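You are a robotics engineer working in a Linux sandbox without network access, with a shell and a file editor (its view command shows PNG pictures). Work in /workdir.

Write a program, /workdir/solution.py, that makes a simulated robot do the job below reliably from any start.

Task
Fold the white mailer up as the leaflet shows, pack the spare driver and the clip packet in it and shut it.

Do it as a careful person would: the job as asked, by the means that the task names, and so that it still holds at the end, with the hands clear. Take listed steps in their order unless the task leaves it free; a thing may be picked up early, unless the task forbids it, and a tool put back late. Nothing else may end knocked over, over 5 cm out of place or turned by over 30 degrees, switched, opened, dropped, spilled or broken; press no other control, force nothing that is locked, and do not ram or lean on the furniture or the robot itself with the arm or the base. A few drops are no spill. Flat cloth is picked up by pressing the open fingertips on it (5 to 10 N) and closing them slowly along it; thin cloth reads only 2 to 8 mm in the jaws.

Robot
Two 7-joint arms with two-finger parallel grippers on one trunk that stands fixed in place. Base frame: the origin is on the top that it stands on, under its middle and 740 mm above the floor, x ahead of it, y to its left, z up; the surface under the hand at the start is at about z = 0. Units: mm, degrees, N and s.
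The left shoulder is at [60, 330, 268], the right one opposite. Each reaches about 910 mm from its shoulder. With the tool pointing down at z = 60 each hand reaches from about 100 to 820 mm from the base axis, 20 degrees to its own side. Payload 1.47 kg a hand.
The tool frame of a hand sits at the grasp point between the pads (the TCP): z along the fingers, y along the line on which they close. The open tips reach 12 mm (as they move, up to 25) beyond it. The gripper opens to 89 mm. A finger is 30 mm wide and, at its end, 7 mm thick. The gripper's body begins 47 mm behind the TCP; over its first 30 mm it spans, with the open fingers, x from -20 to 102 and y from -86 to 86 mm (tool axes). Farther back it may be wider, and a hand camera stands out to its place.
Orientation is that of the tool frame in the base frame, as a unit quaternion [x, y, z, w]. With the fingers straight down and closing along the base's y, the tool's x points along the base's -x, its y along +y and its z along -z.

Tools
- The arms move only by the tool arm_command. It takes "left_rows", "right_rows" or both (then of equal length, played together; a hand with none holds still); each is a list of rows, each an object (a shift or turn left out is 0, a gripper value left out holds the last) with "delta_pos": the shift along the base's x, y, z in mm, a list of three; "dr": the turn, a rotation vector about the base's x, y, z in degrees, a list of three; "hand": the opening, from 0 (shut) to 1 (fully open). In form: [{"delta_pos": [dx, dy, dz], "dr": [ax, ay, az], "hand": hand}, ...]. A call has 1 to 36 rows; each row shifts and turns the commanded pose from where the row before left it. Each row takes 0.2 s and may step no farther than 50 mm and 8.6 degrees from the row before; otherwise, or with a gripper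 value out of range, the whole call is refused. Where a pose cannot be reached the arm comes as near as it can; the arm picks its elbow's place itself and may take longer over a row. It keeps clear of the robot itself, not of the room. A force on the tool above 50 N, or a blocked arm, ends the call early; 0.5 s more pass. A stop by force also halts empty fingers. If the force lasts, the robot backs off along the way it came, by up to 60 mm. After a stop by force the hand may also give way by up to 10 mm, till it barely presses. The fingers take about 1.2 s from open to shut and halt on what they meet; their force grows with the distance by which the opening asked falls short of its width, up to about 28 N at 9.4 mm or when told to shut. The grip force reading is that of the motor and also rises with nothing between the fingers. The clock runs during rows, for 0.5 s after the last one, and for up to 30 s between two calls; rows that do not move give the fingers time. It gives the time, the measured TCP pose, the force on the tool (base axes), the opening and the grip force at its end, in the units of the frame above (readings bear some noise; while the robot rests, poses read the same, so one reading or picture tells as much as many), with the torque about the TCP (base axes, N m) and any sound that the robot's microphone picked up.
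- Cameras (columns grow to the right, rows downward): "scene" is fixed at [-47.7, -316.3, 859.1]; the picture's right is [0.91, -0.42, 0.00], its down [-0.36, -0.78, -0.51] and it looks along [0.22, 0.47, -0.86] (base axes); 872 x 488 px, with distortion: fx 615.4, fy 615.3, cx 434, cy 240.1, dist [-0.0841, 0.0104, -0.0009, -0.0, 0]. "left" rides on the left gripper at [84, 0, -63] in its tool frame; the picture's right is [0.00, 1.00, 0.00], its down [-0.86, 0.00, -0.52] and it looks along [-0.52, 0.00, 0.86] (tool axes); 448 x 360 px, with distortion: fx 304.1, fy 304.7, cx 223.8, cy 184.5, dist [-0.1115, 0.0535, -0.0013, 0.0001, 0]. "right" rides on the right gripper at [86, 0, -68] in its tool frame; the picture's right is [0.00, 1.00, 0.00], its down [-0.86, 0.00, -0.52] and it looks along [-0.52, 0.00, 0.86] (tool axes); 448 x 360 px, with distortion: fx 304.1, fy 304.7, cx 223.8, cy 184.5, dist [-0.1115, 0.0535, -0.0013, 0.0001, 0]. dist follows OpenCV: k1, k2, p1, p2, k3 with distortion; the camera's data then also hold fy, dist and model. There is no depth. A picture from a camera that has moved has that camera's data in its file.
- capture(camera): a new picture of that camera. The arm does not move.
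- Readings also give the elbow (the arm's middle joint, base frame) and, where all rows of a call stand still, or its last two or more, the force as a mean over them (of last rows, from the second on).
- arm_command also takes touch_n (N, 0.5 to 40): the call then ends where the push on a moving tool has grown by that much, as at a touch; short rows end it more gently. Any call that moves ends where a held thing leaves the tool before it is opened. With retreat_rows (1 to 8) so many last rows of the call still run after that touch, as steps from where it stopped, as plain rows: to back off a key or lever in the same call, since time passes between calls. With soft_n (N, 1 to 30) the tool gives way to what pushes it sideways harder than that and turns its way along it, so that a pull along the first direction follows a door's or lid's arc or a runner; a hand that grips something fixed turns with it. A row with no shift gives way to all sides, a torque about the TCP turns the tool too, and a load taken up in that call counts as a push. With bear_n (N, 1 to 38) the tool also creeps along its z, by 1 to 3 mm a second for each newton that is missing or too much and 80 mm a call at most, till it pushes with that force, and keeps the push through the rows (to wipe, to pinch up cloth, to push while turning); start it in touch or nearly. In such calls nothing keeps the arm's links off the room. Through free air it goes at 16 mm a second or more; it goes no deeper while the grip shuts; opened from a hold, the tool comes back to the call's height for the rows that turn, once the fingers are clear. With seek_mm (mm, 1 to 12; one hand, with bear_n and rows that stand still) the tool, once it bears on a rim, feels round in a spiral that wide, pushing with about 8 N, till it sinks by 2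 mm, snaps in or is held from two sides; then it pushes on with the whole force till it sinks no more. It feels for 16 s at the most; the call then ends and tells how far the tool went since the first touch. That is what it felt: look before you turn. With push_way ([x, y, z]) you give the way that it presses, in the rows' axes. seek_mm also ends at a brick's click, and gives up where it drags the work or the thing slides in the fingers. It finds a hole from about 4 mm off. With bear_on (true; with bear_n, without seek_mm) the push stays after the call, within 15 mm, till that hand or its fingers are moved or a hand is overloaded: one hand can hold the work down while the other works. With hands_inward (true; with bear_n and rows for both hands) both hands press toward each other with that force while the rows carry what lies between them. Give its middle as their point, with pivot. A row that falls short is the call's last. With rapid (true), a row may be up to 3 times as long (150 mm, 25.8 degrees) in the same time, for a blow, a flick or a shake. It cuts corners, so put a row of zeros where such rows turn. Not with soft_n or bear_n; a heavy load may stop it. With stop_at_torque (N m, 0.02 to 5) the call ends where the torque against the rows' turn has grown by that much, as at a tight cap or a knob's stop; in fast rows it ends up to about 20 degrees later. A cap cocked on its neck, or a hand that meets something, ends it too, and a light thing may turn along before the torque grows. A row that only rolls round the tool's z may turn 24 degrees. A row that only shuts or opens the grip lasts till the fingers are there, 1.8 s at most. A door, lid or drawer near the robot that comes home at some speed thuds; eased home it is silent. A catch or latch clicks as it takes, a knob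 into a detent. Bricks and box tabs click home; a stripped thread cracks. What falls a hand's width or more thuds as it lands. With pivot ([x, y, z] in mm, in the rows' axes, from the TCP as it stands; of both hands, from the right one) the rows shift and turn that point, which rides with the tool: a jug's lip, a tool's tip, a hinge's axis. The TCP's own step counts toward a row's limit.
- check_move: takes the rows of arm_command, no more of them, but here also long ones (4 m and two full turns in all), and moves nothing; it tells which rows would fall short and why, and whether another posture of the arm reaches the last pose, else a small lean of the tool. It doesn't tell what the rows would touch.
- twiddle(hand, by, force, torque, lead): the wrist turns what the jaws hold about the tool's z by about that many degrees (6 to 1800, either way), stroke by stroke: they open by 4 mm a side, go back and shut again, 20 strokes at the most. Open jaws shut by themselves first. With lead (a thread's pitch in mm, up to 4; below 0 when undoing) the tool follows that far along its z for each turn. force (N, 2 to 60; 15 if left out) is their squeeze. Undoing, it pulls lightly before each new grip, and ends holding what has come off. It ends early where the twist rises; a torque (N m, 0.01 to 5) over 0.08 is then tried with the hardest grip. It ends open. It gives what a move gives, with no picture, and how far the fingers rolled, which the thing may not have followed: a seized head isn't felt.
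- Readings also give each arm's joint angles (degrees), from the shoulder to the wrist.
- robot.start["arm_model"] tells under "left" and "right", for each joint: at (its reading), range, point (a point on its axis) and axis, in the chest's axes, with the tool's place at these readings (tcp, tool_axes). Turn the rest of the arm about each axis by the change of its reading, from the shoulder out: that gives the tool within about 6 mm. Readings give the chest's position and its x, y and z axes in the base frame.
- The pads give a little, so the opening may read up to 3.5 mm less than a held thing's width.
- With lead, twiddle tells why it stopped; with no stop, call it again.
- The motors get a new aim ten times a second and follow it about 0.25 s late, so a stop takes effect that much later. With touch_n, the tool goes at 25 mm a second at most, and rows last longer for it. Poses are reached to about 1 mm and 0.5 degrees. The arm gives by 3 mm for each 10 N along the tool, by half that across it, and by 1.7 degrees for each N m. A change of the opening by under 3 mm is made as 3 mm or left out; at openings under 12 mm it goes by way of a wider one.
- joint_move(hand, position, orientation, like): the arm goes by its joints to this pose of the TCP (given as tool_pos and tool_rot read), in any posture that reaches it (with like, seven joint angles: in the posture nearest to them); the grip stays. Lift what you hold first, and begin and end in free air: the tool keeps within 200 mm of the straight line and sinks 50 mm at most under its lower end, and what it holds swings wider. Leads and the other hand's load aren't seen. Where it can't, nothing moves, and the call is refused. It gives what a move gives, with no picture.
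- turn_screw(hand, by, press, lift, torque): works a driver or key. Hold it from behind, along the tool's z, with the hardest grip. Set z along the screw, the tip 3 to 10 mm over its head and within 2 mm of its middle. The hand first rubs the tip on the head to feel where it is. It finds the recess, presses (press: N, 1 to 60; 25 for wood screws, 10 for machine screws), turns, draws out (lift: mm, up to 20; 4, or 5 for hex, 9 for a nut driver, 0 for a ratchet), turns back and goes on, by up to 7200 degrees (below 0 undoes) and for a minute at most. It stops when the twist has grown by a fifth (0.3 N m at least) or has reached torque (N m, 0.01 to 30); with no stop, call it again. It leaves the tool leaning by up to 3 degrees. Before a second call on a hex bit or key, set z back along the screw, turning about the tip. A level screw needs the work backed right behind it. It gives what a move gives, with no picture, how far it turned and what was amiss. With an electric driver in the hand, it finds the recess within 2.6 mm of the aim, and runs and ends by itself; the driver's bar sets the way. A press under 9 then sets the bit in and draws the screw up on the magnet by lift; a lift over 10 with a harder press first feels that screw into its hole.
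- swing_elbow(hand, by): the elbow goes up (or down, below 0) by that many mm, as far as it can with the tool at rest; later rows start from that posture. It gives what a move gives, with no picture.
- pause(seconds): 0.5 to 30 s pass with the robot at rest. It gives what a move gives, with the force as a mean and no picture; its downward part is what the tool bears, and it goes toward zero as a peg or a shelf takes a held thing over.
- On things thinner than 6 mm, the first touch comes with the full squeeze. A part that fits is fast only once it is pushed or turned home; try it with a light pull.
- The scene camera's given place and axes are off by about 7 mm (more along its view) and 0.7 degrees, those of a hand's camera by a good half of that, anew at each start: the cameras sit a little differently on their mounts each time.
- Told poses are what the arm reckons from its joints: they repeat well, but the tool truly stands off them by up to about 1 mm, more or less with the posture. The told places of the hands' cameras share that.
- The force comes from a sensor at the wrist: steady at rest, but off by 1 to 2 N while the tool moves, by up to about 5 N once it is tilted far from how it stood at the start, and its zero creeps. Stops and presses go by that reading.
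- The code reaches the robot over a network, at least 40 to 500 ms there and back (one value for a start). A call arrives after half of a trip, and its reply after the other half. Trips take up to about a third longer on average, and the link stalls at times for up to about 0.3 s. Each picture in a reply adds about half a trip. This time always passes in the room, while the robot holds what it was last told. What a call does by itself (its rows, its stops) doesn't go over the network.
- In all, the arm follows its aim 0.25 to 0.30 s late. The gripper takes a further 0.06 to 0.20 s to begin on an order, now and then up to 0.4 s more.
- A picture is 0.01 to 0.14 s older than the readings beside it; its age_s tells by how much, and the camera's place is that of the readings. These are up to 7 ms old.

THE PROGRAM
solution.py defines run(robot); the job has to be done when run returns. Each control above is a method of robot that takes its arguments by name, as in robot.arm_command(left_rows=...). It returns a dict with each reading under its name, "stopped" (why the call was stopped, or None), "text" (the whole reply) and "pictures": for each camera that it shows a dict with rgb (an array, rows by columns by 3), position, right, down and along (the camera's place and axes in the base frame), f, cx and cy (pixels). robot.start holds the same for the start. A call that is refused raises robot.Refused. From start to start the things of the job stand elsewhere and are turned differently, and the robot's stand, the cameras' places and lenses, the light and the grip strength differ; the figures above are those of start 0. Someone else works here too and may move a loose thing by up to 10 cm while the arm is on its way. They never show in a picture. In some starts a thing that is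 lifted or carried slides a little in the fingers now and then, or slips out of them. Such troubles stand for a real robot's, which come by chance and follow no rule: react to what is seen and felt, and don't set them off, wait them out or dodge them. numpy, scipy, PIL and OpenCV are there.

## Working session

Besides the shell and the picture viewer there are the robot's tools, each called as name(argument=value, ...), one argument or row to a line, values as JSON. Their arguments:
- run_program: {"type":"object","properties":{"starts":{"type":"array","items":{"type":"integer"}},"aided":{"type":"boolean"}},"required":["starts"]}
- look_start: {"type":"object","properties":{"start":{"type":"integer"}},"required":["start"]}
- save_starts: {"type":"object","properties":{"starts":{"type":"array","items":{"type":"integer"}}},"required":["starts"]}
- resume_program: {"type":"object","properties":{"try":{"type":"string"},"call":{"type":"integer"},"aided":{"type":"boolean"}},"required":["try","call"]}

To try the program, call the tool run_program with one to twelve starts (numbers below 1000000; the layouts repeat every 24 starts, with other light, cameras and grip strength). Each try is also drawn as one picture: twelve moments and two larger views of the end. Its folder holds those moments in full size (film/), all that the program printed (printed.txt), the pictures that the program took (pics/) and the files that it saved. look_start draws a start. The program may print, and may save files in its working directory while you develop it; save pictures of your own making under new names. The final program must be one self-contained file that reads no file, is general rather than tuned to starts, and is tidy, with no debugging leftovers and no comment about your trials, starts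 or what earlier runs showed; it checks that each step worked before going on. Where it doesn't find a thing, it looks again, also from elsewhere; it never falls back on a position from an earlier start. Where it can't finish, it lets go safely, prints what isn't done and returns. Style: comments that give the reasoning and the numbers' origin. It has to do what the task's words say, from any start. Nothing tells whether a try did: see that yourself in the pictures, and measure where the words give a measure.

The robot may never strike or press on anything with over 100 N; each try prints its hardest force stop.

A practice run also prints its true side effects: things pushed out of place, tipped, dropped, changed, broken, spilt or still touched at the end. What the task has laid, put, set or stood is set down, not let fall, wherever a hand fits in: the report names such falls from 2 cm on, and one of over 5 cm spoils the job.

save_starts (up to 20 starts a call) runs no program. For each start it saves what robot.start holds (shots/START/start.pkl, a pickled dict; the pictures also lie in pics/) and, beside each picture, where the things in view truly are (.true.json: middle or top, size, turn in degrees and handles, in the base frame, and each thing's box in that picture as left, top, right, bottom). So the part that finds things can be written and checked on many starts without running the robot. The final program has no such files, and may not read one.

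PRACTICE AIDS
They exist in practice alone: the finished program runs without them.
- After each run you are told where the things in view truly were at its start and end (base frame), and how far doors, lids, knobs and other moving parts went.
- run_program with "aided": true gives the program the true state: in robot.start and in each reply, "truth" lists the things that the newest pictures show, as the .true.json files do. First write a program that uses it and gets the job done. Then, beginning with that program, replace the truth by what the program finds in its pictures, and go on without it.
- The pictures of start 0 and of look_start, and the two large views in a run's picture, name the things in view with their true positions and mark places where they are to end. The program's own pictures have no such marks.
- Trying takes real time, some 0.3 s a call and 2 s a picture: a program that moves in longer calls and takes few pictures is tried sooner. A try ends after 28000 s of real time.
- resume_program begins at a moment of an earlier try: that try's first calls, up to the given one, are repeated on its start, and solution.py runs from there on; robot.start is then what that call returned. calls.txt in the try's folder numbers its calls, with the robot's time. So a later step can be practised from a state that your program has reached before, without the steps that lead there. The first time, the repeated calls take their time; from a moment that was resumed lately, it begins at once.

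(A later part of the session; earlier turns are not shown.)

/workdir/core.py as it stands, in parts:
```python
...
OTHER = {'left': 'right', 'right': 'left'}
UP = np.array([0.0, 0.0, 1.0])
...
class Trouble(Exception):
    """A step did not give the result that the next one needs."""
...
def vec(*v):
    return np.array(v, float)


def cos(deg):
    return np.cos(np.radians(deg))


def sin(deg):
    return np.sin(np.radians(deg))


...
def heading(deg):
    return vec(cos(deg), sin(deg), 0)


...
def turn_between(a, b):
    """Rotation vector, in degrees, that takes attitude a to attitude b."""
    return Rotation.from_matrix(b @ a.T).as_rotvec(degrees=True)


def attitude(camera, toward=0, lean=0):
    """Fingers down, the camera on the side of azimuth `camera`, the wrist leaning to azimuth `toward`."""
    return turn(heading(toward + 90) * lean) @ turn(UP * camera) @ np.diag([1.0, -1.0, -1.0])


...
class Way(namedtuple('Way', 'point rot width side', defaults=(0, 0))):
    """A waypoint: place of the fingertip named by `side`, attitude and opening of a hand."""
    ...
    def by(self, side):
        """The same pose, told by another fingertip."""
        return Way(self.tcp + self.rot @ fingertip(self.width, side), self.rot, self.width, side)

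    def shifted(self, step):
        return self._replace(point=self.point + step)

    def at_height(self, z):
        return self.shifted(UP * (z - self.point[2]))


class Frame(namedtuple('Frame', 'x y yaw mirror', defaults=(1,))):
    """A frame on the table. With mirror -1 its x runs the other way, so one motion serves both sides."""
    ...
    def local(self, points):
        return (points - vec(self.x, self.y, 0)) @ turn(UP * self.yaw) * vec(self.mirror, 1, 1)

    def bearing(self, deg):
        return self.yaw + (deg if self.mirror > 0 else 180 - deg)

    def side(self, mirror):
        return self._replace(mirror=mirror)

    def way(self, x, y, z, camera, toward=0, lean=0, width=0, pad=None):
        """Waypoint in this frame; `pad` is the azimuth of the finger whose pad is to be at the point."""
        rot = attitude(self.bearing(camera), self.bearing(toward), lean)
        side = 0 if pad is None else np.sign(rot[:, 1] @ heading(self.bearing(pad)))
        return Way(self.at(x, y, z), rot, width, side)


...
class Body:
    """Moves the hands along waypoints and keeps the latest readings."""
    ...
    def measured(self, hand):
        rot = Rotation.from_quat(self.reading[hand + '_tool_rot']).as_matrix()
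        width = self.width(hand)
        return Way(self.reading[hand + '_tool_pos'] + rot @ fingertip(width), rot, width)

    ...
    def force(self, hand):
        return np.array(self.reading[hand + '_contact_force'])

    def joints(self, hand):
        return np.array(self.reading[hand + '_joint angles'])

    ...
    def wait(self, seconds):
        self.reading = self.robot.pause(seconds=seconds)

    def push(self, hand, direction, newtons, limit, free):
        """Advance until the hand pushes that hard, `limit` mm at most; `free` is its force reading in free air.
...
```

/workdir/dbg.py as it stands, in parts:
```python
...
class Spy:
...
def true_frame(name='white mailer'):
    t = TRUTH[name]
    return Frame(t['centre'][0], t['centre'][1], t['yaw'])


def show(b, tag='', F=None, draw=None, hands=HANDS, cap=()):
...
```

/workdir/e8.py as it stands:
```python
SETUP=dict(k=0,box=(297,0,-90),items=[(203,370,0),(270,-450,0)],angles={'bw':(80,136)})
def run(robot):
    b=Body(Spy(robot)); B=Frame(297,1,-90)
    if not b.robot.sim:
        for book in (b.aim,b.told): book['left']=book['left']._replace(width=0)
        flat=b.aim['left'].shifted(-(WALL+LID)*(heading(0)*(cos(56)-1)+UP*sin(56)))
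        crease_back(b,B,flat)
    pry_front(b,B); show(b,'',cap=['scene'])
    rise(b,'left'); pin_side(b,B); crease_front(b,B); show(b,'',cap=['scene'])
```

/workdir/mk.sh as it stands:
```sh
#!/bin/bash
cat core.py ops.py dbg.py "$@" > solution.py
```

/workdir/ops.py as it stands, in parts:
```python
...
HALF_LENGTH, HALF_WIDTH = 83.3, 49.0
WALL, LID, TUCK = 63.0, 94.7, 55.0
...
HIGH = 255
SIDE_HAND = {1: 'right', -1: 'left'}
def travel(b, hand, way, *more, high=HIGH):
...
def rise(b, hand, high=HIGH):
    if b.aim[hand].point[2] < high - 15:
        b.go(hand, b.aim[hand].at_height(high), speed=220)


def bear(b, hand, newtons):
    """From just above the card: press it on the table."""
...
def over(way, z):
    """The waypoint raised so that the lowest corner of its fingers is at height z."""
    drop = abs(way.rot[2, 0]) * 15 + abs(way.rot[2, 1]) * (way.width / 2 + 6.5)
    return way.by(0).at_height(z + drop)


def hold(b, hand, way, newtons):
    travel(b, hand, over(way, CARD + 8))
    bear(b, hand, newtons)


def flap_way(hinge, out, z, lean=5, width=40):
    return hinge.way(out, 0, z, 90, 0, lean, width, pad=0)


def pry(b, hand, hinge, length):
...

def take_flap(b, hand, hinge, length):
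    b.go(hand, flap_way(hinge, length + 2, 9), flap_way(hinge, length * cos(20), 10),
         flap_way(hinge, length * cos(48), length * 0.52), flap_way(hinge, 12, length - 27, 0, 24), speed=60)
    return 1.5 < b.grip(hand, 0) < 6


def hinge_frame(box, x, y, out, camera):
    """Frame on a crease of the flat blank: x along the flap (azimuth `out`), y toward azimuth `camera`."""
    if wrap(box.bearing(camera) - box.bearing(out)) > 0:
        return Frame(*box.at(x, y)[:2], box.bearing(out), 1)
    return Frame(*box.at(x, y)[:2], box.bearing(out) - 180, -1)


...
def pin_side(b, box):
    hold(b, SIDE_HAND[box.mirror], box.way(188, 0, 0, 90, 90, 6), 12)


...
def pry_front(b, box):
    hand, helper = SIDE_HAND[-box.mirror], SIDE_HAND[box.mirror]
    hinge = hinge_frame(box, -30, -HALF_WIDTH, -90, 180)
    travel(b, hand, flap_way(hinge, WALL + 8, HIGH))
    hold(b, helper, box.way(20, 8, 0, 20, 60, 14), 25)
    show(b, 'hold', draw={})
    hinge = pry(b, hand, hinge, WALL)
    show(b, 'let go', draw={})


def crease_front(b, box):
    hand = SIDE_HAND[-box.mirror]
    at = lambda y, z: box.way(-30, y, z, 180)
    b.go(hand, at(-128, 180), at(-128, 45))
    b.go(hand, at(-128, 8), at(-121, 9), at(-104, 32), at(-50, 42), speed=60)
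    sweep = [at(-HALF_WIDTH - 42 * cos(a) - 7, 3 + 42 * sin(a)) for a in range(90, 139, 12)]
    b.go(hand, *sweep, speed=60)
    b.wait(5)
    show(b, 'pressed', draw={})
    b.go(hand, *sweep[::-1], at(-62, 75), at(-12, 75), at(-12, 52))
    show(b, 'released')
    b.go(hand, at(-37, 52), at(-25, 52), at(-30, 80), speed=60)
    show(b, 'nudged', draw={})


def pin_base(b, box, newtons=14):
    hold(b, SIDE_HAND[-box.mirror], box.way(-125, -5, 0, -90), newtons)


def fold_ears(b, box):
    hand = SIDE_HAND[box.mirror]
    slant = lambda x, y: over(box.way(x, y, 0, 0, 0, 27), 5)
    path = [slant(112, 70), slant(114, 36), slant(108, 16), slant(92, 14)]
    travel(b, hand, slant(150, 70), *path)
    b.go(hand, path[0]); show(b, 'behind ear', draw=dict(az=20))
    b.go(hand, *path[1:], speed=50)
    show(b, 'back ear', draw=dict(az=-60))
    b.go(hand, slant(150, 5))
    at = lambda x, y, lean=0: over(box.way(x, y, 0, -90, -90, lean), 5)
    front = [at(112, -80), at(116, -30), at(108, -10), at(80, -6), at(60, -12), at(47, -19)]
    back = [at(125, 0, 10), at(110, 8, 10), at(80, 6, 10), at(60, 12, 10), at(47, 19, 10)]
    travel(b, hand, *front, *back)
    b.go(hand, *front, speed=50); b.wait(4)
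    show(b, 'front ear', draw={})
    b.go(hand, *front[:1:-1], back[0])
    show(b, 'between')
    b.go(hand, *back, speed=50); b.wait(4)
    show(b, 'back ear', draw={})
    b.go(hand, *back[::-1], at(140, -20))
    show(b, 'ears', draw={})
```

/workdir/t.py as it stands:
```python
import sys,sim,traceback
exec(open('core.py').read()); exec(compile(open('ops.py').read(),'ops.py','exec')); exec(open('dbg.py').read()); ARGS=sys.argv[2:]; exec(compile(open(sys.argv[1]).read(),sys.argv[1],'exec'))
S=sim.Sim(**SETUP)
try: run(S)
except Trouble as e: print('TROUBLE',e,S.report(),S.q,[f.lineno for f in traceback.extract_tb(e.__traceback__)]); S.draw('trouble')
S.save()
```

View /workdir/pics/s.png

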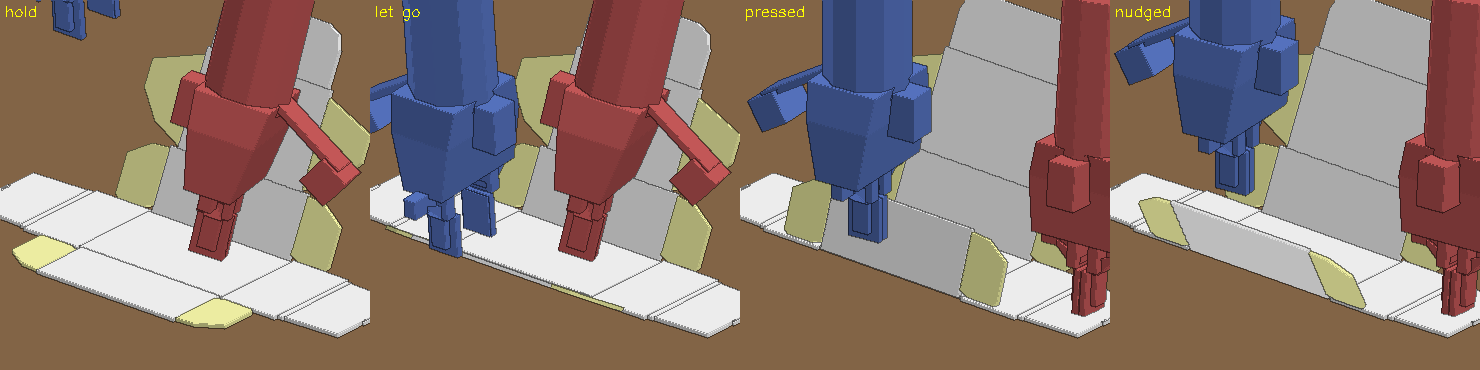

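```bash
cd /workdir && sed -i "s/box.way(188, 0, 0, 90, 90, 6), 12)/box.way(160, 0, 0, 90, 90, 4, 70), 22)/" ops.py && python3 t.py e8.py | tail -8
```

```text
pressed [#29 41s/5] box(298 0 -90) bw=66 fw=136 lfe=-3 rfe=-3 L(-31 -26 32)f(0.0 -0.9 1.5)w0 R(159 -1 4)f(-0.1 -0.1 20.9)w70
       L.finger~fw:2 L.rib~fw:3 R.body~l:0.1 R.finger~b:23 R.finger~riw:10 R.finger~row:11 lfe~low:2 rfe~row:2
released [#30 44s/5] box(298 0 -90) bw=66 fw=81 lfe=-2 rfe=-2 L(-31 -13 52)f(0.0 0.0 0.0)w0 R(159 -1 4)f(-0.1 -0.1 20.9)w70
       L.finger~fw:1.7 L.rib~fw:0.5 R.finger~riw:10 R.finger~row:11 lfe~low:0.8 rfe~row:0.8
nudged [#31 45s/5] box(298 0 -90) bw=66 fw=80 lfe=-2 rfe=-2 L(-31 -31 80)f(0.0 0.0 -0.0)w0 R(159 -1 4)f(-0.1 -0.1 20.9)w70
       R.finger~riw:10 R.finger~row:11
 [#31 45s/6] box(298 0 -90) bw=66 fw=80 lfe=-2 rfe=-2 L(-31 -31 80)f(0.0 0.0 -0.0)w0 R(159 -1 4)f(-0.1 -0.1 20.9)w70
       
```

```bash
cd /workdir && sed -i "s/for a in range(90, 139, 12)\]/for a in range(90, 143, 13)]/" ops.py && ./mk.sh e8.py
```

```text
(no output)
```

resume_program(
  try="023_start24",
  call=53,
  aided=true,
)

```text
start 24: the program crashed; ended at 153 s after 29 calls; force stops 0; side effects: spares box is still touched; picture: runs/024_start24/film.png
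truly, at the start (base frame, mm): white mailer middle [70.0, 152.0, 2.0], turned -85.0 degrees; spare driver middle [203.0, 370.0, 11.0], turned -82.0 degrees; clip packet middle [217.0, -117.0, 9.0], turned -59.0 degrees; leaflet middle [486.0, 128.0, 133.0], turned -81.0 degrees; white mailer tuck flap middle [304.0, 173.0, 2.0], turned to -0.0 degrees (shut 90.0, open 0.0); white mailer right lid wing middle [237.0, 72.0, 2.0], turned to 0.0 degrees (shut 90.0, open 0.0); white mailer lid middle [229.0, 167.0, 2.0], turned to -0.0 degrees (shut 90.0, open 0.0)
truly, at the end (base frame, mm): white mailer middle [301.0, 3.0, 2.0], turned -91.0 degrees; spare driver middle [203.0, 370.0, 11.0], turned -82.0 degrees; white mailer inside top [305.0, 3.0, 3.0], turned -91.0 degrees; white mailer back wall middle [362.0, 2.0, 31.0], turned to 67.8 degrees (shut 90.0, open 0.0); white mailer front wall middle [221.0, 5.0, 2.0], turned to 0.0 degrees (shut 90.0, open 0.0); white mailer right back ear middle [360.0, -99.0, 29.0], turned to -1.4 degrees (shut 90.0, open 0.0); white mailer right outer wall middle [299.0, -112.0, 2.0], turned to 0.0 degrees (shut 90.0, open 0.0); white mailer left front ear middle [225.0, 106.0, 2.0], turned to 0.0 degrees (shut 90.0, open 0.0); white mailer lid middle [392.0, 1.0, 104.0], turned to 0.5 degrees (shut 90.0, open 0.0); white mailer right front ear middle [220.0, -96.0, 2.0], turned to 0.6 degrees (shut 90.0, open 0.0); white mailer right wall top middle [298.0, -147.0, 2.0], turned to 0.0 degrees (shut 90.0, open 0.0); white mailer right lid wing middle [389.0, -94.0, 104.0], turned to 0.2 degrees (shut 90.0, open 0.0); white mailer left back ear middle [364.0, 103.0, 29.0], turned to -1.4 degrees (shut 90.0, open 0.0); white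 mailer left outer wall middle [304.0, 118.0, 2.0], turned to 0.1 degrees (shut 90.0, open 0.0); white mailer left lid wing middle [393.0, 96.0, 104.0], turned to 0.1 degrees (shut 90.0, open 0.0); white mailer right inner wall middle [297.0, -181.0, 2.0], turned to 0.2 degrees (shut 90.0, open 0.0)
truly, parts that move: white mailer tuck flap turns from 90 (shut) to 0 (open) degrees: -0 at the start, -32.1 to 89.4 on the way, 5.3 at the end; white mailer right lid wing turns from 90 (shut) to 0 (open) degrees: 0 at the start, 0 to 0.3 on the way, 0.2 at the end; white mailer lid turns from 90 (shut) to 0 (open) degrees: -0 at the start, -0 to 6.2 on the way, 0.5 at the end; white mailer left lid wing turns from 90 (shut) to 0 (open) degrees: 0 at the start, 0 to 0.1 on the way, 0.1 at the end; white mailer left back ear turns from 90 (shut) to 0 (open) degrees: 0 at the start, -1.4 to 0.2 on the way, -1.4 at the end; white mailer back wall turns from 90 (shut) to 0 (open) degrees: -0 at the start, -0.1 to 135.6 on the way, 67.8 at the end; white mailer right inner wall turns from 90 (shut) to 0 (open) degrees: -0 at the start, -0 to 2.2 on the way, 0.2 at the end; white mailer left outer wall turns from 90 (shut) to 0 (open) degrees: -0 at the start, -0.1 to 0.5 on the way, 0.1 at the end
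128 [#2 98s/172] box(293 1 -89) bw=125 l=4 riw=2 row=-3 tf=-26 L(-26 -52 159)f(-0.3 1.9 -0.4)w3 R(188 1 4)f(1.0 -2.0 10.6)w0
136 [#3 98s/174] box(291 1 -89) bw=132 l=4 riw=2 row=-3 tf=-30 L(-26 -70 143)f(0.2 2.8 -0.7)w3 R(188 3 4)f(0.8 -2.1 11.0)w0
141 [#4 99s/176] box(291 1 -88) bw=135 l=6 row=-2 tf=-32 L(-27 -80 133)f(1.2 3.2 -0.4)w3 R(188 -0 4)f(0.3 -2.4 10.9)w0
held [#5 120s/213] box(291 2 -88) bw=136 l=6 row=-2 tf=-32 L(-26 -80 133)f(0.9 2.8 -0.3)w3 R(189 -0 4)f(0.0 -2.5 11.0)w0
returned [#6 123s/222] box(297 2 -90) bw=79 l=2 riw=2 row=-3 tf=9 L(-25 76 190)f(-0.5 0.0 -0.7)w3 R(189 1 4)f(0.4 -1.2 10.1)w0
opened [#8 126s/229] box(297 2 -90) bw=79 tf=5 R(189 1 4)f(0.4 -1.1 9.9)w0
hold [#18 139s/253] box(298 2 -90) bw=68 tf=5? R(21 7 5)f(3.1 -3.0 20.7)w0
pried -3.3 [#28 152s/279] box(301 3 -91) bw=68 tf=5? L(-27 -56 53)f(-0.2 0.1 0.1)w40 R(21 7 5)f(1.6 0.4 19.9)w0
Traceback (most recent call last):
  File "solution.py", line 556, in run
    pry_front(b,B); show(b,'',cap=['scene'])
    ~~~~~~~~~^^^^^
  File "solution.py", line 463, in pry_front
    hinge = pry(b, hand, hinge, WALL)
  File "solution.py", line 399, in pry
    raise Trouble('flap slipped')
<run_path>.Trouble: flap slipped
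```

```bash
cd /workdir && sed -n '68,84p' runs/024_start24/calls.txt | cut -c1-150; cat > e9.py <<'E'
def run(robot):
    b=Body(Spy(robot)); box=Frame(297,1,-90); hand='left'; length=WALL
    hinge = hinge_frame(box, -30, -HALF_WIDTH, -90, 180)
    go=b.go
    def g(h,*w,**k):
        for x in w: go(h,x,**k); show(b,'',F=box); print('   aim',box.local(b.aim[h].point),box.local(b.measured(h).by(b.aim[h].side).point),turn_between(b.aim[h].rot,b.measured(h).rot),b.reading['left_torque'])
    b.go=g
    try: pry(b,hand,hinge,length)
    except Trouble as e: print(e)
    print(b.joints('left'))
E
./mk.sh e9.py
```

```text
68 136.7 s arm_command
69 137.5 s arm_command
70 138.3 s arm_command
71 139.1 s arm_command
72 139.8 s joint_move
73 142.0 s arm_command
74 143.0 s arm_command
75 143.8 s arm_command
76 144.5 s arm_command
77 145.5 s arm_command
78 146.3 s arm_command
79 147.1 s arm_command
80 147.9 s arm_command
81 151.7 s arm_command
82 153.0 s arm_command
```

resume_program(
  try="024_start24",
  call=71,
  aided=true,
)

```text
start 24: the program ran to its end; ended at 157 s after 18 calls; force stops 0; side effects: spares box is still touched; picture: runs/025_start24/film.png
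truly, at the start (base frame, mm): white mailer middle [70.0, 152.0, 2.0], turned -85.0 degrees; spare driver middle [203.0, 370.0, 11.0], turned -82.0 degrees; clip packet middle [217.0, -117.0, 9.0], turned -59.0 degrees; leaflet middle [486.0, 128.0, 133.0], turned -81.0 degrees; white mailer tuck flap middle [304.0, 173.0, 2.0], turned to -0.0 degrees (shut 90.0, open 0.0); white mailer right lid wing middle [237.0, 72.0, 2.0], turned to 0.0 degrees (shut 90.0, open 0.0); white mailer lid middle [229.0, 167.0, 2.0], turned to -0.0 degrees (shut 90.0, open 0.0)
truly, at the end (base frame, mm): white mailer middle [301.0, 3.0, 2.0], turned -91.0 degrees; spare driver middle [203.0, 370.0, 11.0], turned -82.0 degrees; white mailer inside top [305.0, 3.0, 3.0], turned -91.0 degrees; white mailer back wall middle [362.0, 2.0, 31.0], turned to 67.8 degrees (shut 90.0, open 0.0); white mailer front wall middle [221.0, 5.0, 2.0], turned to 0.0 degrees (shut 90.0, open 0.0); white mailer right back ear middle [360.0, -99.0, 29.0], turned to -1.4 degrees (shut 90.0, open 0.0); white mailer right outer wall middle [299.0, -112.0, 2.0], turned to 0.0 degrees (shut 90.0, open 0.0); white mailer left front ear middle [224.0, 106.0, 2.0], turned to -0.0 degrees (shut 90.0, open 0.0); white mailer lid middle [391.0, 1.0, 104.0], turned to 0.5 degrees (shut 90.0, open 0.0); white mailer right front ear middle [220.0, -96.0, 2.0], turned to 0.6 degrees (shut 90.0, open 0.0); white mailer right lid wing middle [389.0, -93.0, 104.0], turned to 0.2 degrees (shut 90.0, open 0.0); white mailer right wall top middle [298.0, -147.0, 2.0], turned to 0.0 degrees (shut 90.0, open 0.0); white mailer left back ear middle [364.0, 103.0, 29.0], turned to -1.4 degrees (shut 90.0, open 0.0); white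 mailer left outer wall middle [303.0, 118.0, 2.0], turned to 0.1 degrees (shut 90.0, open 0.0); white mailer left lid wing middle [393.0, 96.0, 104.0], turned to 0.1 degrees (shut 90.0, open 0.0); white mailer right inner wall middle [297.0, -180.0, 2.0], turned to 0.2 degrees (shut 90.0, open 0.0)
truly, parts that move: white mailer tuck flap turns from 90 (shut) to 0 (open) degrees: -0 at the start, -32.1 to 32.5 on the way, 5.3 at the end; white mailer right lid wing turns from 90 (shut) to 0 (open) degrees: 0 at the start, 0 to 0.3 on the way, 0.2 at the end; white mailer lid turns from 90 (shut) to 0 (open) degrees: -0 at the start, -0 to 6.2 on the way, 0.5 at the end; white mailer right inner wall turns from 90 (shut) to 0 (open) degrees: 2.2 at the start, 0.2 to 2.2 on the way, 0.2 at the end; white mailer right wall top turns from 90 (shut) to 0 (open) degrees: 1.4 at the start, 0 to 1.4 on the way, 0 at the end; white mailer right outer wall turns from 90 (shut) to 0 (open) degrees: -3.4 at the start, -3.4 to 0 on the way, 0 at the end; white mailer right back ear turns from 90 (shut) to 0 (open) degrees: 0.4 at the start, -1.4 to 0.4 on the way, -1.4 at the end; white mailer left lid wing turns from 90 (shut) to 0 (open) degrees: 0.1 at the start, 0.1 to 0.1 on the way, 0.1 at the end
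.3 6.9)w40 R(20 9 5)f(2.9 -3.0 20.7)w0
   aim [ -30.  -110.    -1.2] [ -29.3 -111.     0.7] [-0.1  0.2 -0.1] [0.03, 0.25, 0.0]
 [#7 146s/90] box(298 2 -90) bw=68 L(-29 -90 2)f(0.1 -7.1 7.5)w41 R(20 9 5)f(2.8 -2.8 20.5)w0
   aim [ -30.  -107.    -1.2] [ -29.1 -110.7    0.6] [-0.1  0.4 -0.1] [0.01, 0.36, 0.03]
 [#8 147s/92] box(298 2 -90) bw=68 L(-29 -90 2)f(-1.4 -10.2 9.5)w42 R(20 9 5)f(2.8 -2.7 20.5)w0
   aim [ -30.  -105.3   -1.2] [ -29.2 -110.8    0.6] [-0.1  0.7 -0.2] [-0.03, 0.47, 0.01]
 [#9 148s/94] box(300 3 -91) bw=68 fw=5 L(-31 -87 7)f(-0.8 -5.2 -0.6)w41 R(19 10 5)f(2.2 -0.6 19.3)w0
   aim [ -30.  -104.7    7. ] [ -31.4 -107.8    5.1] [ 0.2  0.1 -0.2] [-0.01, 0.12, -0.1]
 [#10 149s/95] box(301 3 -91) bw=68 fw=11 L(-32 -86 15)f(-0.9 -5.6 -1.3)w41 R(19 10 5)f(1.6 0.3 20.0)w0
   aim [ -30. -103.   15.] [ -31.8 -106.    13. ] [ 0.3  0.2 -0.4] [0.01, 0.13, -0.11]
 [#11 150s/97] box(301 3 -91) bw=68 L(-30 -80 25)f(0.0 0.2 0.1)w40 R(19 10 5)f(1.3 0.6 19.6)w0
   aim [ -30.  -100.2   22.8] [-29.6 -99.8  22.9] [-0.1 -0.1 -0. ] [-0.01, 0.02, -0.01]
 [#12 151s/100] box(301 3 -91) bw=68 L(-30 -76 32)f(0.0 0.1 0.1)w40 R(19 10 5)f(1.4 0.5 19.8)w0
   aim [-30.  -96.3  30. ] [-29.7 -95.7  30.2] [-0.1 -0.3 -0. ] [0.0, 0.01, -0.01]
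 [#13 152s/101] box(301 3 -91) bw=68 L(-30 -71 38)f(-0.1 0.0 -0.1)w40 R(19 10 5)f(1.4 0.5 19.9)w0
   aim [-30.  -91.5  36.7] [-30.4 -91.1  36.3] [-0.2 -0.2 -0. ] [-0.01, 0.0, -0.01]
 [#14 153s/103] box(301 3 -91) bw=68 L(-30 -66 44)f(-0.2 0.0 0.0)w40 R(19 10 5)f(1.2 0.5 19.8)w0
   aim [-30.  -85.8  42.6] [-30.2 -85.4  42.5] [-0.2 -0.2 -0. ] [-0.02, 0.0, -0.01]
 [#15 154s/105] box(301 3 -91) bw=68 L(-30 -59 49)f(-0.2 0.1 0.0)w40 R(19 10 5)f(1.4 0.5 19.9)w0
   aim [-30.  -79.3  47.7] [-29.9 -79.   47.6] [-0.2 -0.2 -0. ] [-0.02, 0.01, -0.01]
 [#16 155s/106] box(301 3 -91) bw=68 L(-30 -52 54)f(-0.1 0.2 0.0)w40 R(19 10 5)f(1.5 0.4 20.1)w0
   aim [-30.  -72.1  51.8] [-29.9 -71.6  52.1] [-0.1 -0.3 -0. ] [-0.02, 0.03, -0.01]
pried -2.7 [#16 155s/106] box(301 3 -91) bw=68 L(-27 -56 54)f(-0.1 0.2 0.0)w40 R(21 7 5)f(1.5 0.4 20.1)w0
 [#17 156s/108] box(301 3 -91) bw=68 L(-30 -74 52)f(-0.1 0.2 0.0)w40 R(19 10 5)f(1.5 0.5 20.0)w0
   aim [-30.  -93.5  50.4] [-30.2 -93.3  50.6] [-0.1 -0.3 -0. ] [-0.01, 0.01, -0.01]
 [#18 157s/109] box(301 3 -91) bw=68 L(-30 -91 39)f(-0.4 0.3 -0.2)w40 R(19 10 5)f(1.6 0.5 20.0)w0
   aim [ -30.  -111.3   37.8] [ -29.8 -110.9   37.4] [-0.1 -0.3  0.1] [-0.06, 0.03, 0.0]
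flap slipped
[ 57.4  -8.5   8.9 158.6  -7.3  27.8 162.6]
```

```bash
cd /workdir
cat > e9.py <<'E'
SETUP=dict(k=0,box=(297,0,-90),items=[(203,370,0),(270,-450,0)],angles={'bw':(70,136)})
def run(robot):
    b=Body(Spy(robot)); box=Frame(298,2,-90); hand='left'; length=WALL
    hinge = hinge_frame(box, -30, -HALF_WIDTH, -90, 180)
    if not b.robot.sim:
        b.go('right',b.aim['right'].at_height(11),over(box.way(-30,10,0,20,70,12),11)); bear(b,'right',35)
    else: hold(b,'right',box.way(-30,10,0,20,70,12),35)
    at=lambda out,z: hinge.way(out+6.5,0,z,70,0,4)
    S=lambda:(show(b,'',F=box), print('   aim',box.local(b.aim[hand].point)))
    travel(b, hand, at(length + 8, 10))
    free = b.force(hand)
    b.go(hand, at(length + 8, 1), speed=40)
    b.push(hand, -UP, 3.5, 8, free); S()
    z=b.measured(hand).point[2]+0.3
    b.go(hand, at(length - 2, z), speed=30); S()
    b.push(hand, -heading(hinge.bearing(0))+UP*.2, 14, 14, free); S()
    x, _, z = hinge.local(b.aim[hand].point); x-=6.5
    crease = hinge.local(b.measured(hand).point)[0] - 6.5 - length
    for a in range(8, 65, 8):
        b.go(hand, at(crease + (x - crease) * cos(a), z + (x - crease) * sin(a)) , speed=40); S()
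    b.go(hand, at(crease + length * 0.75, length * 0.8), at(crease + length + 2, length * 0.6), speed=60); S()
E
python3 t.py e9.py | grep -v aim | tail -12; ./mk.sh e9.py
```

```text
 [#17 17s/2] box(297 -0 -90) bw=63 fw=31 L(-30 -113 33)f(-0.7 -13.6 5.8)w0 R(-30 11 5)f(-0.6 1.5 33.9)w0
       L.finger~fw:15 R.body~l:0.1 R.finger~b:34
 [#18 18s/2] box(298 -0 -90) bw=63 fw=40 L(-30 -108 41)f(-0.5 -12.4 8.2)w0 R(-30 11 5)f(-0.6 1.6 33.9)w0
       L.finger~fw:15 R.body~l:0.1 R.finger~b:34
 [#19 19s/2] box(298 -0 -90) bw=63 fw=48 L(-30 -101 47)f(-0.3 -10.8 10.2)w0 R(-30 11 5)f(-0.5 1.6 33.9)w0
       L.finger~fw:15 R.body~l:0.2 R.finger~b:34
 [#20 20s/3] box(298 -0 -90) bw=63 fw=56 L(-30 -95 53)f(-0.1 -9.2 11.6)w0 R(-30 11 5)f(-0.5 1.6 33.9)w0
       L.finger~fw:15 R.body~l:0.2 R.finger~b:34
 [#21 21s/3] box(298 -0 -90) bw=63 fw=64 L(-30 -87 57)f(0.2 -7.4 12.6)w0 R(-30 11 5)f(-0.5 1.7 33.9)w0
       L.finger~fw:15 R.body~l:0.1 R.finger~b:34
 [#22 22s/3] box(298 -0 -90) bw=63 fw=30 L(-30 -124 38)f(-0.0 0.0 0.0)w0 R(-30 11 5)f(-0.5 1.6 33.9)w0
       L.finger~fw:13 R.body~l:0.2 R.finger~b:34
```

resume_program(
  try="024_start24",
  call=71,
  aided=true,
)

```text
start 24: the program ran to its end; ended at 168 s after 22 calls; force stops 0; side effects: spares box is still touched; picture: runs/026_start24/film.png
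truly, at the start (base frame, mm): white mailer middle [70.0, 152.0, 2.0], turned -85.0 degrees; spare driver middle [203.0, 370.0, 11.0], turned -82.0 degrees; clip packet middle [217.0, -117.0, 9.0], turned -59.0 degrees; leaflet middle [486.0, 128.0, 133.0], turned -81.0 degrees; white mailer tuck flap middle [304.0, 173.0, 2.0], turned to -0.0 degrees (shut 90.0, open 0.0); white mailer right lid wing middle [237.0, 72.0, 2.0], turned to 0.0 degrees (shut 90.0, open 0.0); white mailer lid middle [229.0, 167.0, 2.0], turned to -0.0 degrees (shut 90.0, open 0.0)
truly, at the end (base frame, mm): white mailer middle [300.0, 35.0, 2.0], turned -90.0 degrees; spare driver middle [203.0, 370.0, 11.0], turned -82.0 degrees; white mailer inside top [304.0, 35.0, 3.0], turned -90.0 degrees; clip packet middle [270.0, -450.0, 9.0], turned -180.0 degrees; white mailer back wall middle [361.0, 35.0, 31.0], turned to 68.2 degrees (shut 90.0, open 0.0); white mailer front wall middle [220.0, 35.0, 2.0], turned to 0.0 degrees (shut 90.0, open 0.0); white mailer right back ear middle [361.0, -67.0, 29.0], turned to -1.3 degrees (shut 90.0, open 0.0); white mailer lid middle [391.0, 35.0, 104.0], turned to -0.1 degrees (shut 90.0, open 0.0); white mailer right outer wall middle [300.0, -80.0, 2.0], turned to 0.1 degrees (shut 90.0, open 0.0); white mailer left back ear middle [361.0, 136.0, 29.0], turned to -1.3 degrees (shut 90.0, open 0.0); white mailer right front ear middle [221.0, -67.0, 2.0], turned to 0.6 degrees (shut 90.0, open 0.0); white mailer left outer wall middle [301.0, 150.0, 2.0], turned to 0.2 degrees (shut 90.0, open 0.0); white mailer left front ear middle [222.0, 136.0, 2.0], turned to 0.0 degrees (shut 90.0, open 0.0); white mailer right lid wing middle [390.0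, -60.0, 104.0], turned to 0.2 degrees (shut 90.0, open 0.0); white mailer right wall top middle [300.0, -115.0, 2.0], turned to 0.0 degrees (shut 90.0, open 0.0); white mailer left lid wing middle [390.0, 129.0, 104.0], turned to 0.1 degrees (shut 90.0, open 0.0)
truly, parts that move: white mailer tuck flap turns from 90 (shut) to 0 (open) degrees: -0 at the start, -0 to -0 on the way, -0 at the end; white mailer right lid wing turns from 90 (shut) to 0 (open) degrees: 0 at the start, 0 to 0.2 on the way, 0.2 at the end; white mailer lid turns from 90 (shut) to 0 (open) degrees: -0 at the start, -0.1 to 0.5 on the way, -0.1 at the end; white mailer back wall turns from 90 (shut) to 0 (open) degrees: 67.7 at the start, 67.7 to 68.2 on the way, 68.2 at the end; white mailer right back ear turns from 90 (shut) to 0 (open) degrees: -1.4 at the start, -1.4 to -1.3 on the way, -1.3 at the end; white mailer right outer wall turns from 90 (shut) to 0 (open) degrees: 0 at the start, 0 to 0.1 on the way, 0.1 at the end; white mailer front wall turns from 90 (shut) to 0 (open) degrees: 1.1 at the start, -0 to 1.1 on the way, 0 at the end; white mailer right front ear turns from 90 (shut) to 0 (open) degrees: 0.6 at the start, 0.6 to 0.6 on the way, 0.6 at the end
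 [#9 155s/30] box(300 34 -90) bw=68 L(-30 -126 1)f(-0.8 0.0 3.3)w0 R(-29 8 4)f(4.9 -4.6 31.8)w0
   aim [ -30.  -126.5   -0.2]
 [#10 156s/31] box(300 34 -90) bw=68 L(-29 -117 2)f(-0.7 -2.7 4.6)w0 R(-29 8 4)f(4.8 -4.7 31.8)w0
   aim [ -30.  -116.5    0.8]
 [#13 158s/36] box(300 34 -90) bw=68 L(-31 -102 3)f(-1.1 0.1 1.2)w0 R(-29 8 4)f(4.8 -4.5 31.6)w0
   aim [ -30.  -102.3    3.6]
 [#14 159s/38] box(300 34 -90) bw=68 L(-30 -101 13)f(-0.3 0.0 -0.1)w0 R(-29 8 4)f(4.7 -4.5 31.5)w0
   aim [ -30.  -101.7   12.4]
 [#15 160s/40] box(300 34 -90) bw=68 L(-30 -99 21)f(-0.1 0.0 -0.2)w0 R(-29 8 4)f(4.6 -4.5 31.5)w0
   aim [-30.  -99.9  21.1]
 [#16 161s/42] box(300 35 -90) bw=68 L(-30 -97 30)f(0.0 0.0 -0.1)w0 R(-29 8 4)f(4.6 -4.4 31.6)w0
   aim [-30.  -96.9  29.4]
 [#17 162s/43] box(300 35 -90) bw=68 L(-30 -92 37)f(-0.1 -0.1 -0.1)w0 R(-29 8 4)f(4.5 -4.5 31.5)w0
   aim [-30.  -92.7  37.2]
 [#18 163s/45] box(300 35 -90) bw=68 L(-30 -88 44)f(-0.1 0.1 0.0)w0 R(-29 8 4)f(4.6 -4.3 31.4)w0
   aim [-30.  -87.5  44.3]
 [#19 164s/46] box(300 35 -90) bw=68 L(-30 -81 50)f(-0.1 0.2 -0.2)w0 R(-29 8 4)f(4.4 -4.2 31.5)w0
   aim [-30.  -81.4  50.7]
 [#20 165s/48] box(300 35 -90) bw=68 L(-30 -74 57)f(-0.0 -0.1 -0.1)w0 R(-29 8 4)f(4.5 -4.3 31.4)w0
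   aim [-30.  -74.4  56.1]
 [#21 166s/50] box(300 35 -90) bw=68 L(-30 -67 61)f(0.0 0.2 -0.2)w0 R(-29 8 4)f(4.3 -4.2 31.2)w0
   aim [-30.  -66.8  60.5]
 [#22 168s/52] box(300 35 -90) bw=68 L(-30 -104 38)f(-0.1 0.1 0.1)w0 R(-29 8 4)f(4.3 -4.1 31.2)w0
   aim [ -30.  -104.1   37.8]
```

```bash
cd /workdir && python3 - <<'E'
s=open('ops.py').read()
a=s.index("def flap_way"); z=s.index("def take_flap")
s=s[:a]+'''def flap_way(hinge, out, z, lean=5, width=30):
    return hinge.way(out, 0, z, 90, 0, lean, width, pad=0)


def pry(b, hand, hinge, length):
    inward = -heading(hinge.bearing(0))
    travel(b, hand, flap_way(hinge, length + 8, 10))
    free = b.force(hand)
    b.go(hand, flap_way(hinge, length + 8, 1), speed=40)
    b.push(hand, -UP, 3, 8, free)
    table = b.measured(hand).by(b.aim[hand].side).point[2]
    b.go(hand, b.aim[hand].shifted(inward * 10), speed=30)
    if not b.push(hand, inward, 12, 14, free):
        raise Trouble('edge not felt')
    show(b, 'edge')
    b.go(hand, b.aim[hand].at_height(table + 3)); show(b, 'off')
    if not b.push(hand, inward, 15, 10, free):
        raise Trouble('flap slipped')
    show(b, 'loaded')
    x, _, z = hinge.local(b.aim[hand].point)
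    felt = hinge.local(b.measured(hand).by(b.aim[hand].side).point)[0] - 1.5
    crease = felt - length
    b.go(hand, *[flap_way(hinge, crease + (x - crease) * cos(a), table + (x - crease) * sin(a)) for a in range(10, 55, 10)], speed=60)
    held = np.linalg.norm(b.force(hand) - free) > 4
    show(b, f'pried {crease:.1f}', draw={})
    b.go(hand, flap_way(hinge, crease + length * 0.8, length * 0.7), flap_way(hinge, crease + length + 4, length * 0.5), speed=60)
    if not held:
        raise Trouble('flap slipped')
    return Frame(*hinge.at(crease, 0)[:2], hinge.yaw, hinge.mirror)


'''+s[z:]
s=s.replace("box.way(20, 8, 0, 20, 60, 14), 25)","box.way(-40, 10, 0, 20, 35, 24), 34)")
open('ops.py','w').write(s)
E
cat > e8.py <<'E'
SETUP=dict(k=0,box=(297,0,-90),items=[(203,370,0),(270,-450,0)],angles={'bw':(80,136)})
def run(robot):
    b=Body(Spy(robot)); B=Frame(297,1,-90)
    pry_front(b,B); show(b,'',cap=['scene'])
    rise(b,'left'); pin_side(b,B); crease_front(b,true_frame()); show(b,'',cap=['scene']); rise(b,'left'); rise(b,'right')
    B=true_frame()
    pin_base(b,B); fold_ears(b,B)
E
python3 t.py e8.py
```

```text
hold [#9 10s/1] box(297 -0 -90) bw=56 R(-41 10 9)f(-1.3 -0.0 33.6)w0
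       R.camera~bw:0.8 R.camera~l:0.4 R.camera~rlw:1.2 R.finger~b:34
edge [#17 17s/2] box(297 -0 -90) bw=56 L(-31 -95 2)f(-0.1 -11.0 4.1)w32 R(-41 10 9)f(-0.9 0.2 33.6)w0
       L.finger~fw:1.0 L.finger~t:6 L.pad~fw:11 R.camera~bw:0.3 R.finger~b:34 !left sing=9
off [#18 17s/2] box(297 -0 -90) bw=56 fw=2 L(-31 -95 4)f(-0.2 -10.9 -1.0)w32 R(-41 10 9)f(-0.9 0.3 33.5)w0
       L.finger~t:3 L.pad~fw:11 R.camera~bw:0.3 R.finger~b:34 !left sing=9
loaded [#19 18s/2] box(297 -0 -90) bw=56 fw=2 L(-31 -95 4)f(-0.2 -13.4 -0.9)w32 R(-41 10 9)f(-0.8 0.4 33.5)w0
       L.pad~fw:13 R.camera~bw:0.3 R.finger~b:34 !left sing=9
pried -2.6 [#20 19s/2] box(297 -0 -90) bw=56 fw=50 L(-31 -73 50)f(-0.3 -10.9 10.9)w32 R(-41 10 9)f(-0.8 0.6 33.5)w0
       L.pad~fw:16 R.camera~bw:0.3 R.finger~b:34 !left sing=11
let go [#21 20s/3] box(297 -0 -90) bw=56 fw=24 L(-31 -98 33)f(0.0 0.0 0.0)w30 R(-41 10 9)f(-0.7 0.6 33.5)w0
       L.pad~fw:15 R.camera~bw:0.3 R.finger~b:34
 [#21 20s/3] box(297 -0 -90) bw=56 fw=24 L(-31 -98 33)f(0.0 0.0 0.0)w30 R(-41 10 9)f(-0.7 0.6 33.5)w0
       
pressed [#32 41s/5] box(298 -0 -90) bw=58 fw=140 lfe=-4 rfe=-9 L(-30 -24 30)f(-0.3 -1.2 1.9)w0 R(159 -1 4)f(-0.0 0.1 20.9)w70
       L.finger~fw:3 L.rib~fw:4 R.camera~bw:0.5 R.finger~b:34 R.finger~rfe:1.4 R.finger~riw:10 R.finger~row:11 lfe~low:3 rfe~row:2 !left sing=13
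released [#33 43s/6] box(298 -0 -90) bw=58 fw=83 lfe=-4 rfe=-7 L(-30 -13 52)f(0.0 0.0 0.0)w0 R(159 -1 4)f(-0.0 0.1 20.9)w70
       L.finger~fw:2 L.rib~fw:0.5 R.finger~rfe:0.7 R.finger~riw:10 R.finger~row:11 lfe~low:1.2
nudged [#34 45s/6] box(298 -0 -90) bw=58 fw=83 lfe=-4 rfe=-7 L(-30 -31 80)f(0.0 0.0 -0.0)w0 R(159 -1 4)f(-0.0 0.1 20.9)w70
       R.finger~riw:10 R.finger~row:11
 [#34 45s/6] box(298 -0 -90) bw=58 fw=83 lfe=-4 rfe=-7 L(-30 -31 80)f(0.0 0.0 -0.0)w0 R(159 -1 4)f(-0.0 0.1 20.9)w70
       
behind ear [#44 57s/8] box(297 -0 -90) bw=79 fw=83 lfe=-4 rfe=-7 L(-125 -4 3)f(-0.1 -0.1 13.4)w0 R(112 71 12)f(0.1 0.4 -0.1)w0
       L.finger~low:16 R.block~rlw:3 R.finger~rbe:3 R.finger~riw:10 R.finger~row:11 R.rib~rbe:3
back ear [#45 59s/9] box(294 12 -93) bw=93 fw=83 lfe=-4 llw=-13 l=-2 rbe=70 rfe=-7 rlw=9 L(-114 -7 3)f(-3.2 -1.2 13.6)w0 R(107 24 15)f(11.5 0.4 8.7)w0
       L.block~llw:2 L.finger~low:23 L.pad~low:2 R.block~rlw:17 R.body~rlw:13 R.finger~rbe:4 R.rib~rbe:4 rbe~row:3
front ear [#51 73s/13] box(316 80 -88) bw=74 fw=96 lfe=-4 llw=-12 l=-4 rbe=34 rfe=25 L(-46 -21 3)f(-0.2 -0.1 13.4)w0 R(128 -41 7)f(5.9 -0.3 5.1)w0
       L.block~llw:0.9 L.finger~b:23 L.finger~low:27 L.pad~b:3 L.pad~low:4 R.block~rlw:10 R.finger~rbe:1.2 R.finger~rfe:25 R.knuckle~fw:25 R.knuckle~rfe:17 R.link~rfe:8 R.rib~rfe:63 R.slant~rfe:7 rfe~row:8
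between [#52 74s/14] box(316 80 -88) bw=74 fw=83 lfe=-4 llw=-12 l=-4 rbe=34 rfe=15 L(-46 -21 3)f(-0.1 0.2 13.5)w0 R(204 -25 8)f(-0.0 0.0 0.0)w0
       L.finger~b:16 R.knuckle~fw:3 R.knuckle~rfe:5 R.link~rfe:4 R.rib~rfe:4 R.slant~rfe:1.6 rfe~row:9
back ear [#54 81s/15] box(316 80 -88) bw=74 fw=83 lfe=-4 llw=-12 l=-4 rbe=34 rfe=15 L(-46 -21 3)f(0.0 0.2 13.5)w0 R(127 -3 8)f(0.0 0.0 -0.0)w0
       L.finger~b:16
ears [#55 83s/16] box(316 80 -88) bw=74 fw=83 lfe=-4 llw=-12 l=-4 rbe=34 rfe=15 L(-46 -21 3)f(-0.0 0.1 13.4)w0 R(219 -46 5)f(-0.0 -0.0 0.0)w0
       L.finger~b:16
```

View /workdir/pics/s.png

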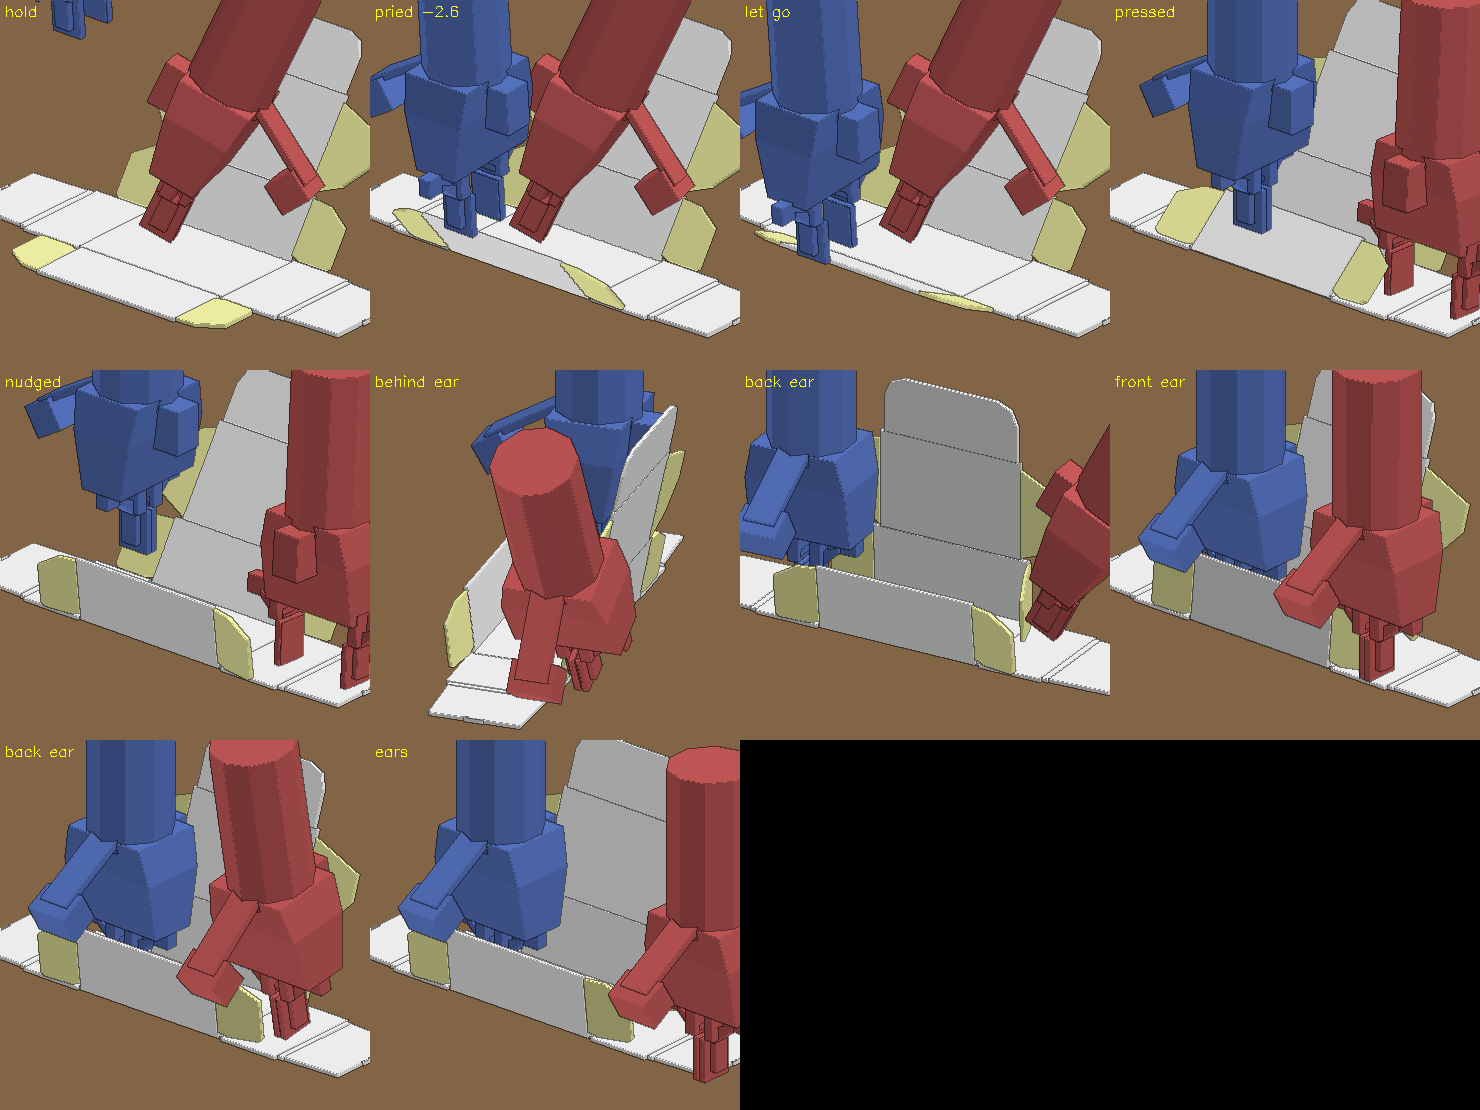

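```bash
cd /workdir && python3 - <<'E'
s=open('ops.py').read()
a=s.index("def pin_base")
s=s[:a]+'''def fold_ears(b, box):
    hand = SIDE_HAND[box.mirror]
    hold(b, OTHER[hand], box.way(-158, -4, 0, -90, 180, 0, 70), 30)
    at = lambda x, y, z=6: over(box.way(x, y, 0, -100, -10, 40), z)
    front = [at(112, -80), at(110, -50), at(100, -38), at(84, -26), at(70, -12), at(53, -14)]
    back = [at(140, 0), at(140, 80), at(112, 80), at(112, 50), at(104, 36), at(84, 24), at(70, 12), at(50, 14)]
    travel(b, hand, *front, *back)
    b.go(hand, *front, speed=60); show(b, 'front ear', draw={}); b.wait(4)
    b.go(hand, at(60, -3), at(90, 0), *back[:3])
    show(b, 'between', draw=dict(az=-80))
    b.go(hand, *back[3:], speed=60); show(b, 'back ear', draw=dict(az=-80)); b.wait(4)
    b.go(hand, at(60, 3), at(90, 0), at(150, -10, 15))
    show(b, 'ears', draw={})
'''
s=s.replace("box.way(-40, 10, 0, 20, 35, 24), 34)","box.way(-40, 8, 0, 5, 30, 22), 34)").replace("box.way(160, 0, 0, 90, 90, 4, 70), 22)","box.way(170, 0, 0, 90, 90, 4, 56), 28)")
open('ops.py','w').write(s)
E
cat > e10.py <<'E'
SETUP=dict(k=0,box=(297,0,-90),items=[(203,370,0),(270,-450,0)],angles={'bw':(70,136),'fw':(80,136)})
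def run(robot):
    b=Body(Spy(robot)); B=Frame(297,0,-90)
    travel(b,'right',Way(vec(300,-300,HIGH),attitude(0)))
    fold_ears(b,B); rise(b,'left'); fold_ears(b,B.side(-1))
E
python3 t.py e10.py
```

```text
TROUBLE a pose is out of reach L.finger~liw:15 L.finger~low:15 {'left': array([  36.4,   -2.3,    0. ,  165.6,    0. ,   16.7, -143.6]), 'right': array([  7.1, -48.4,  -0. , 147.2,  -0. ,  81.2,   7.1])} [4, 5, 166, 19, 322]
```

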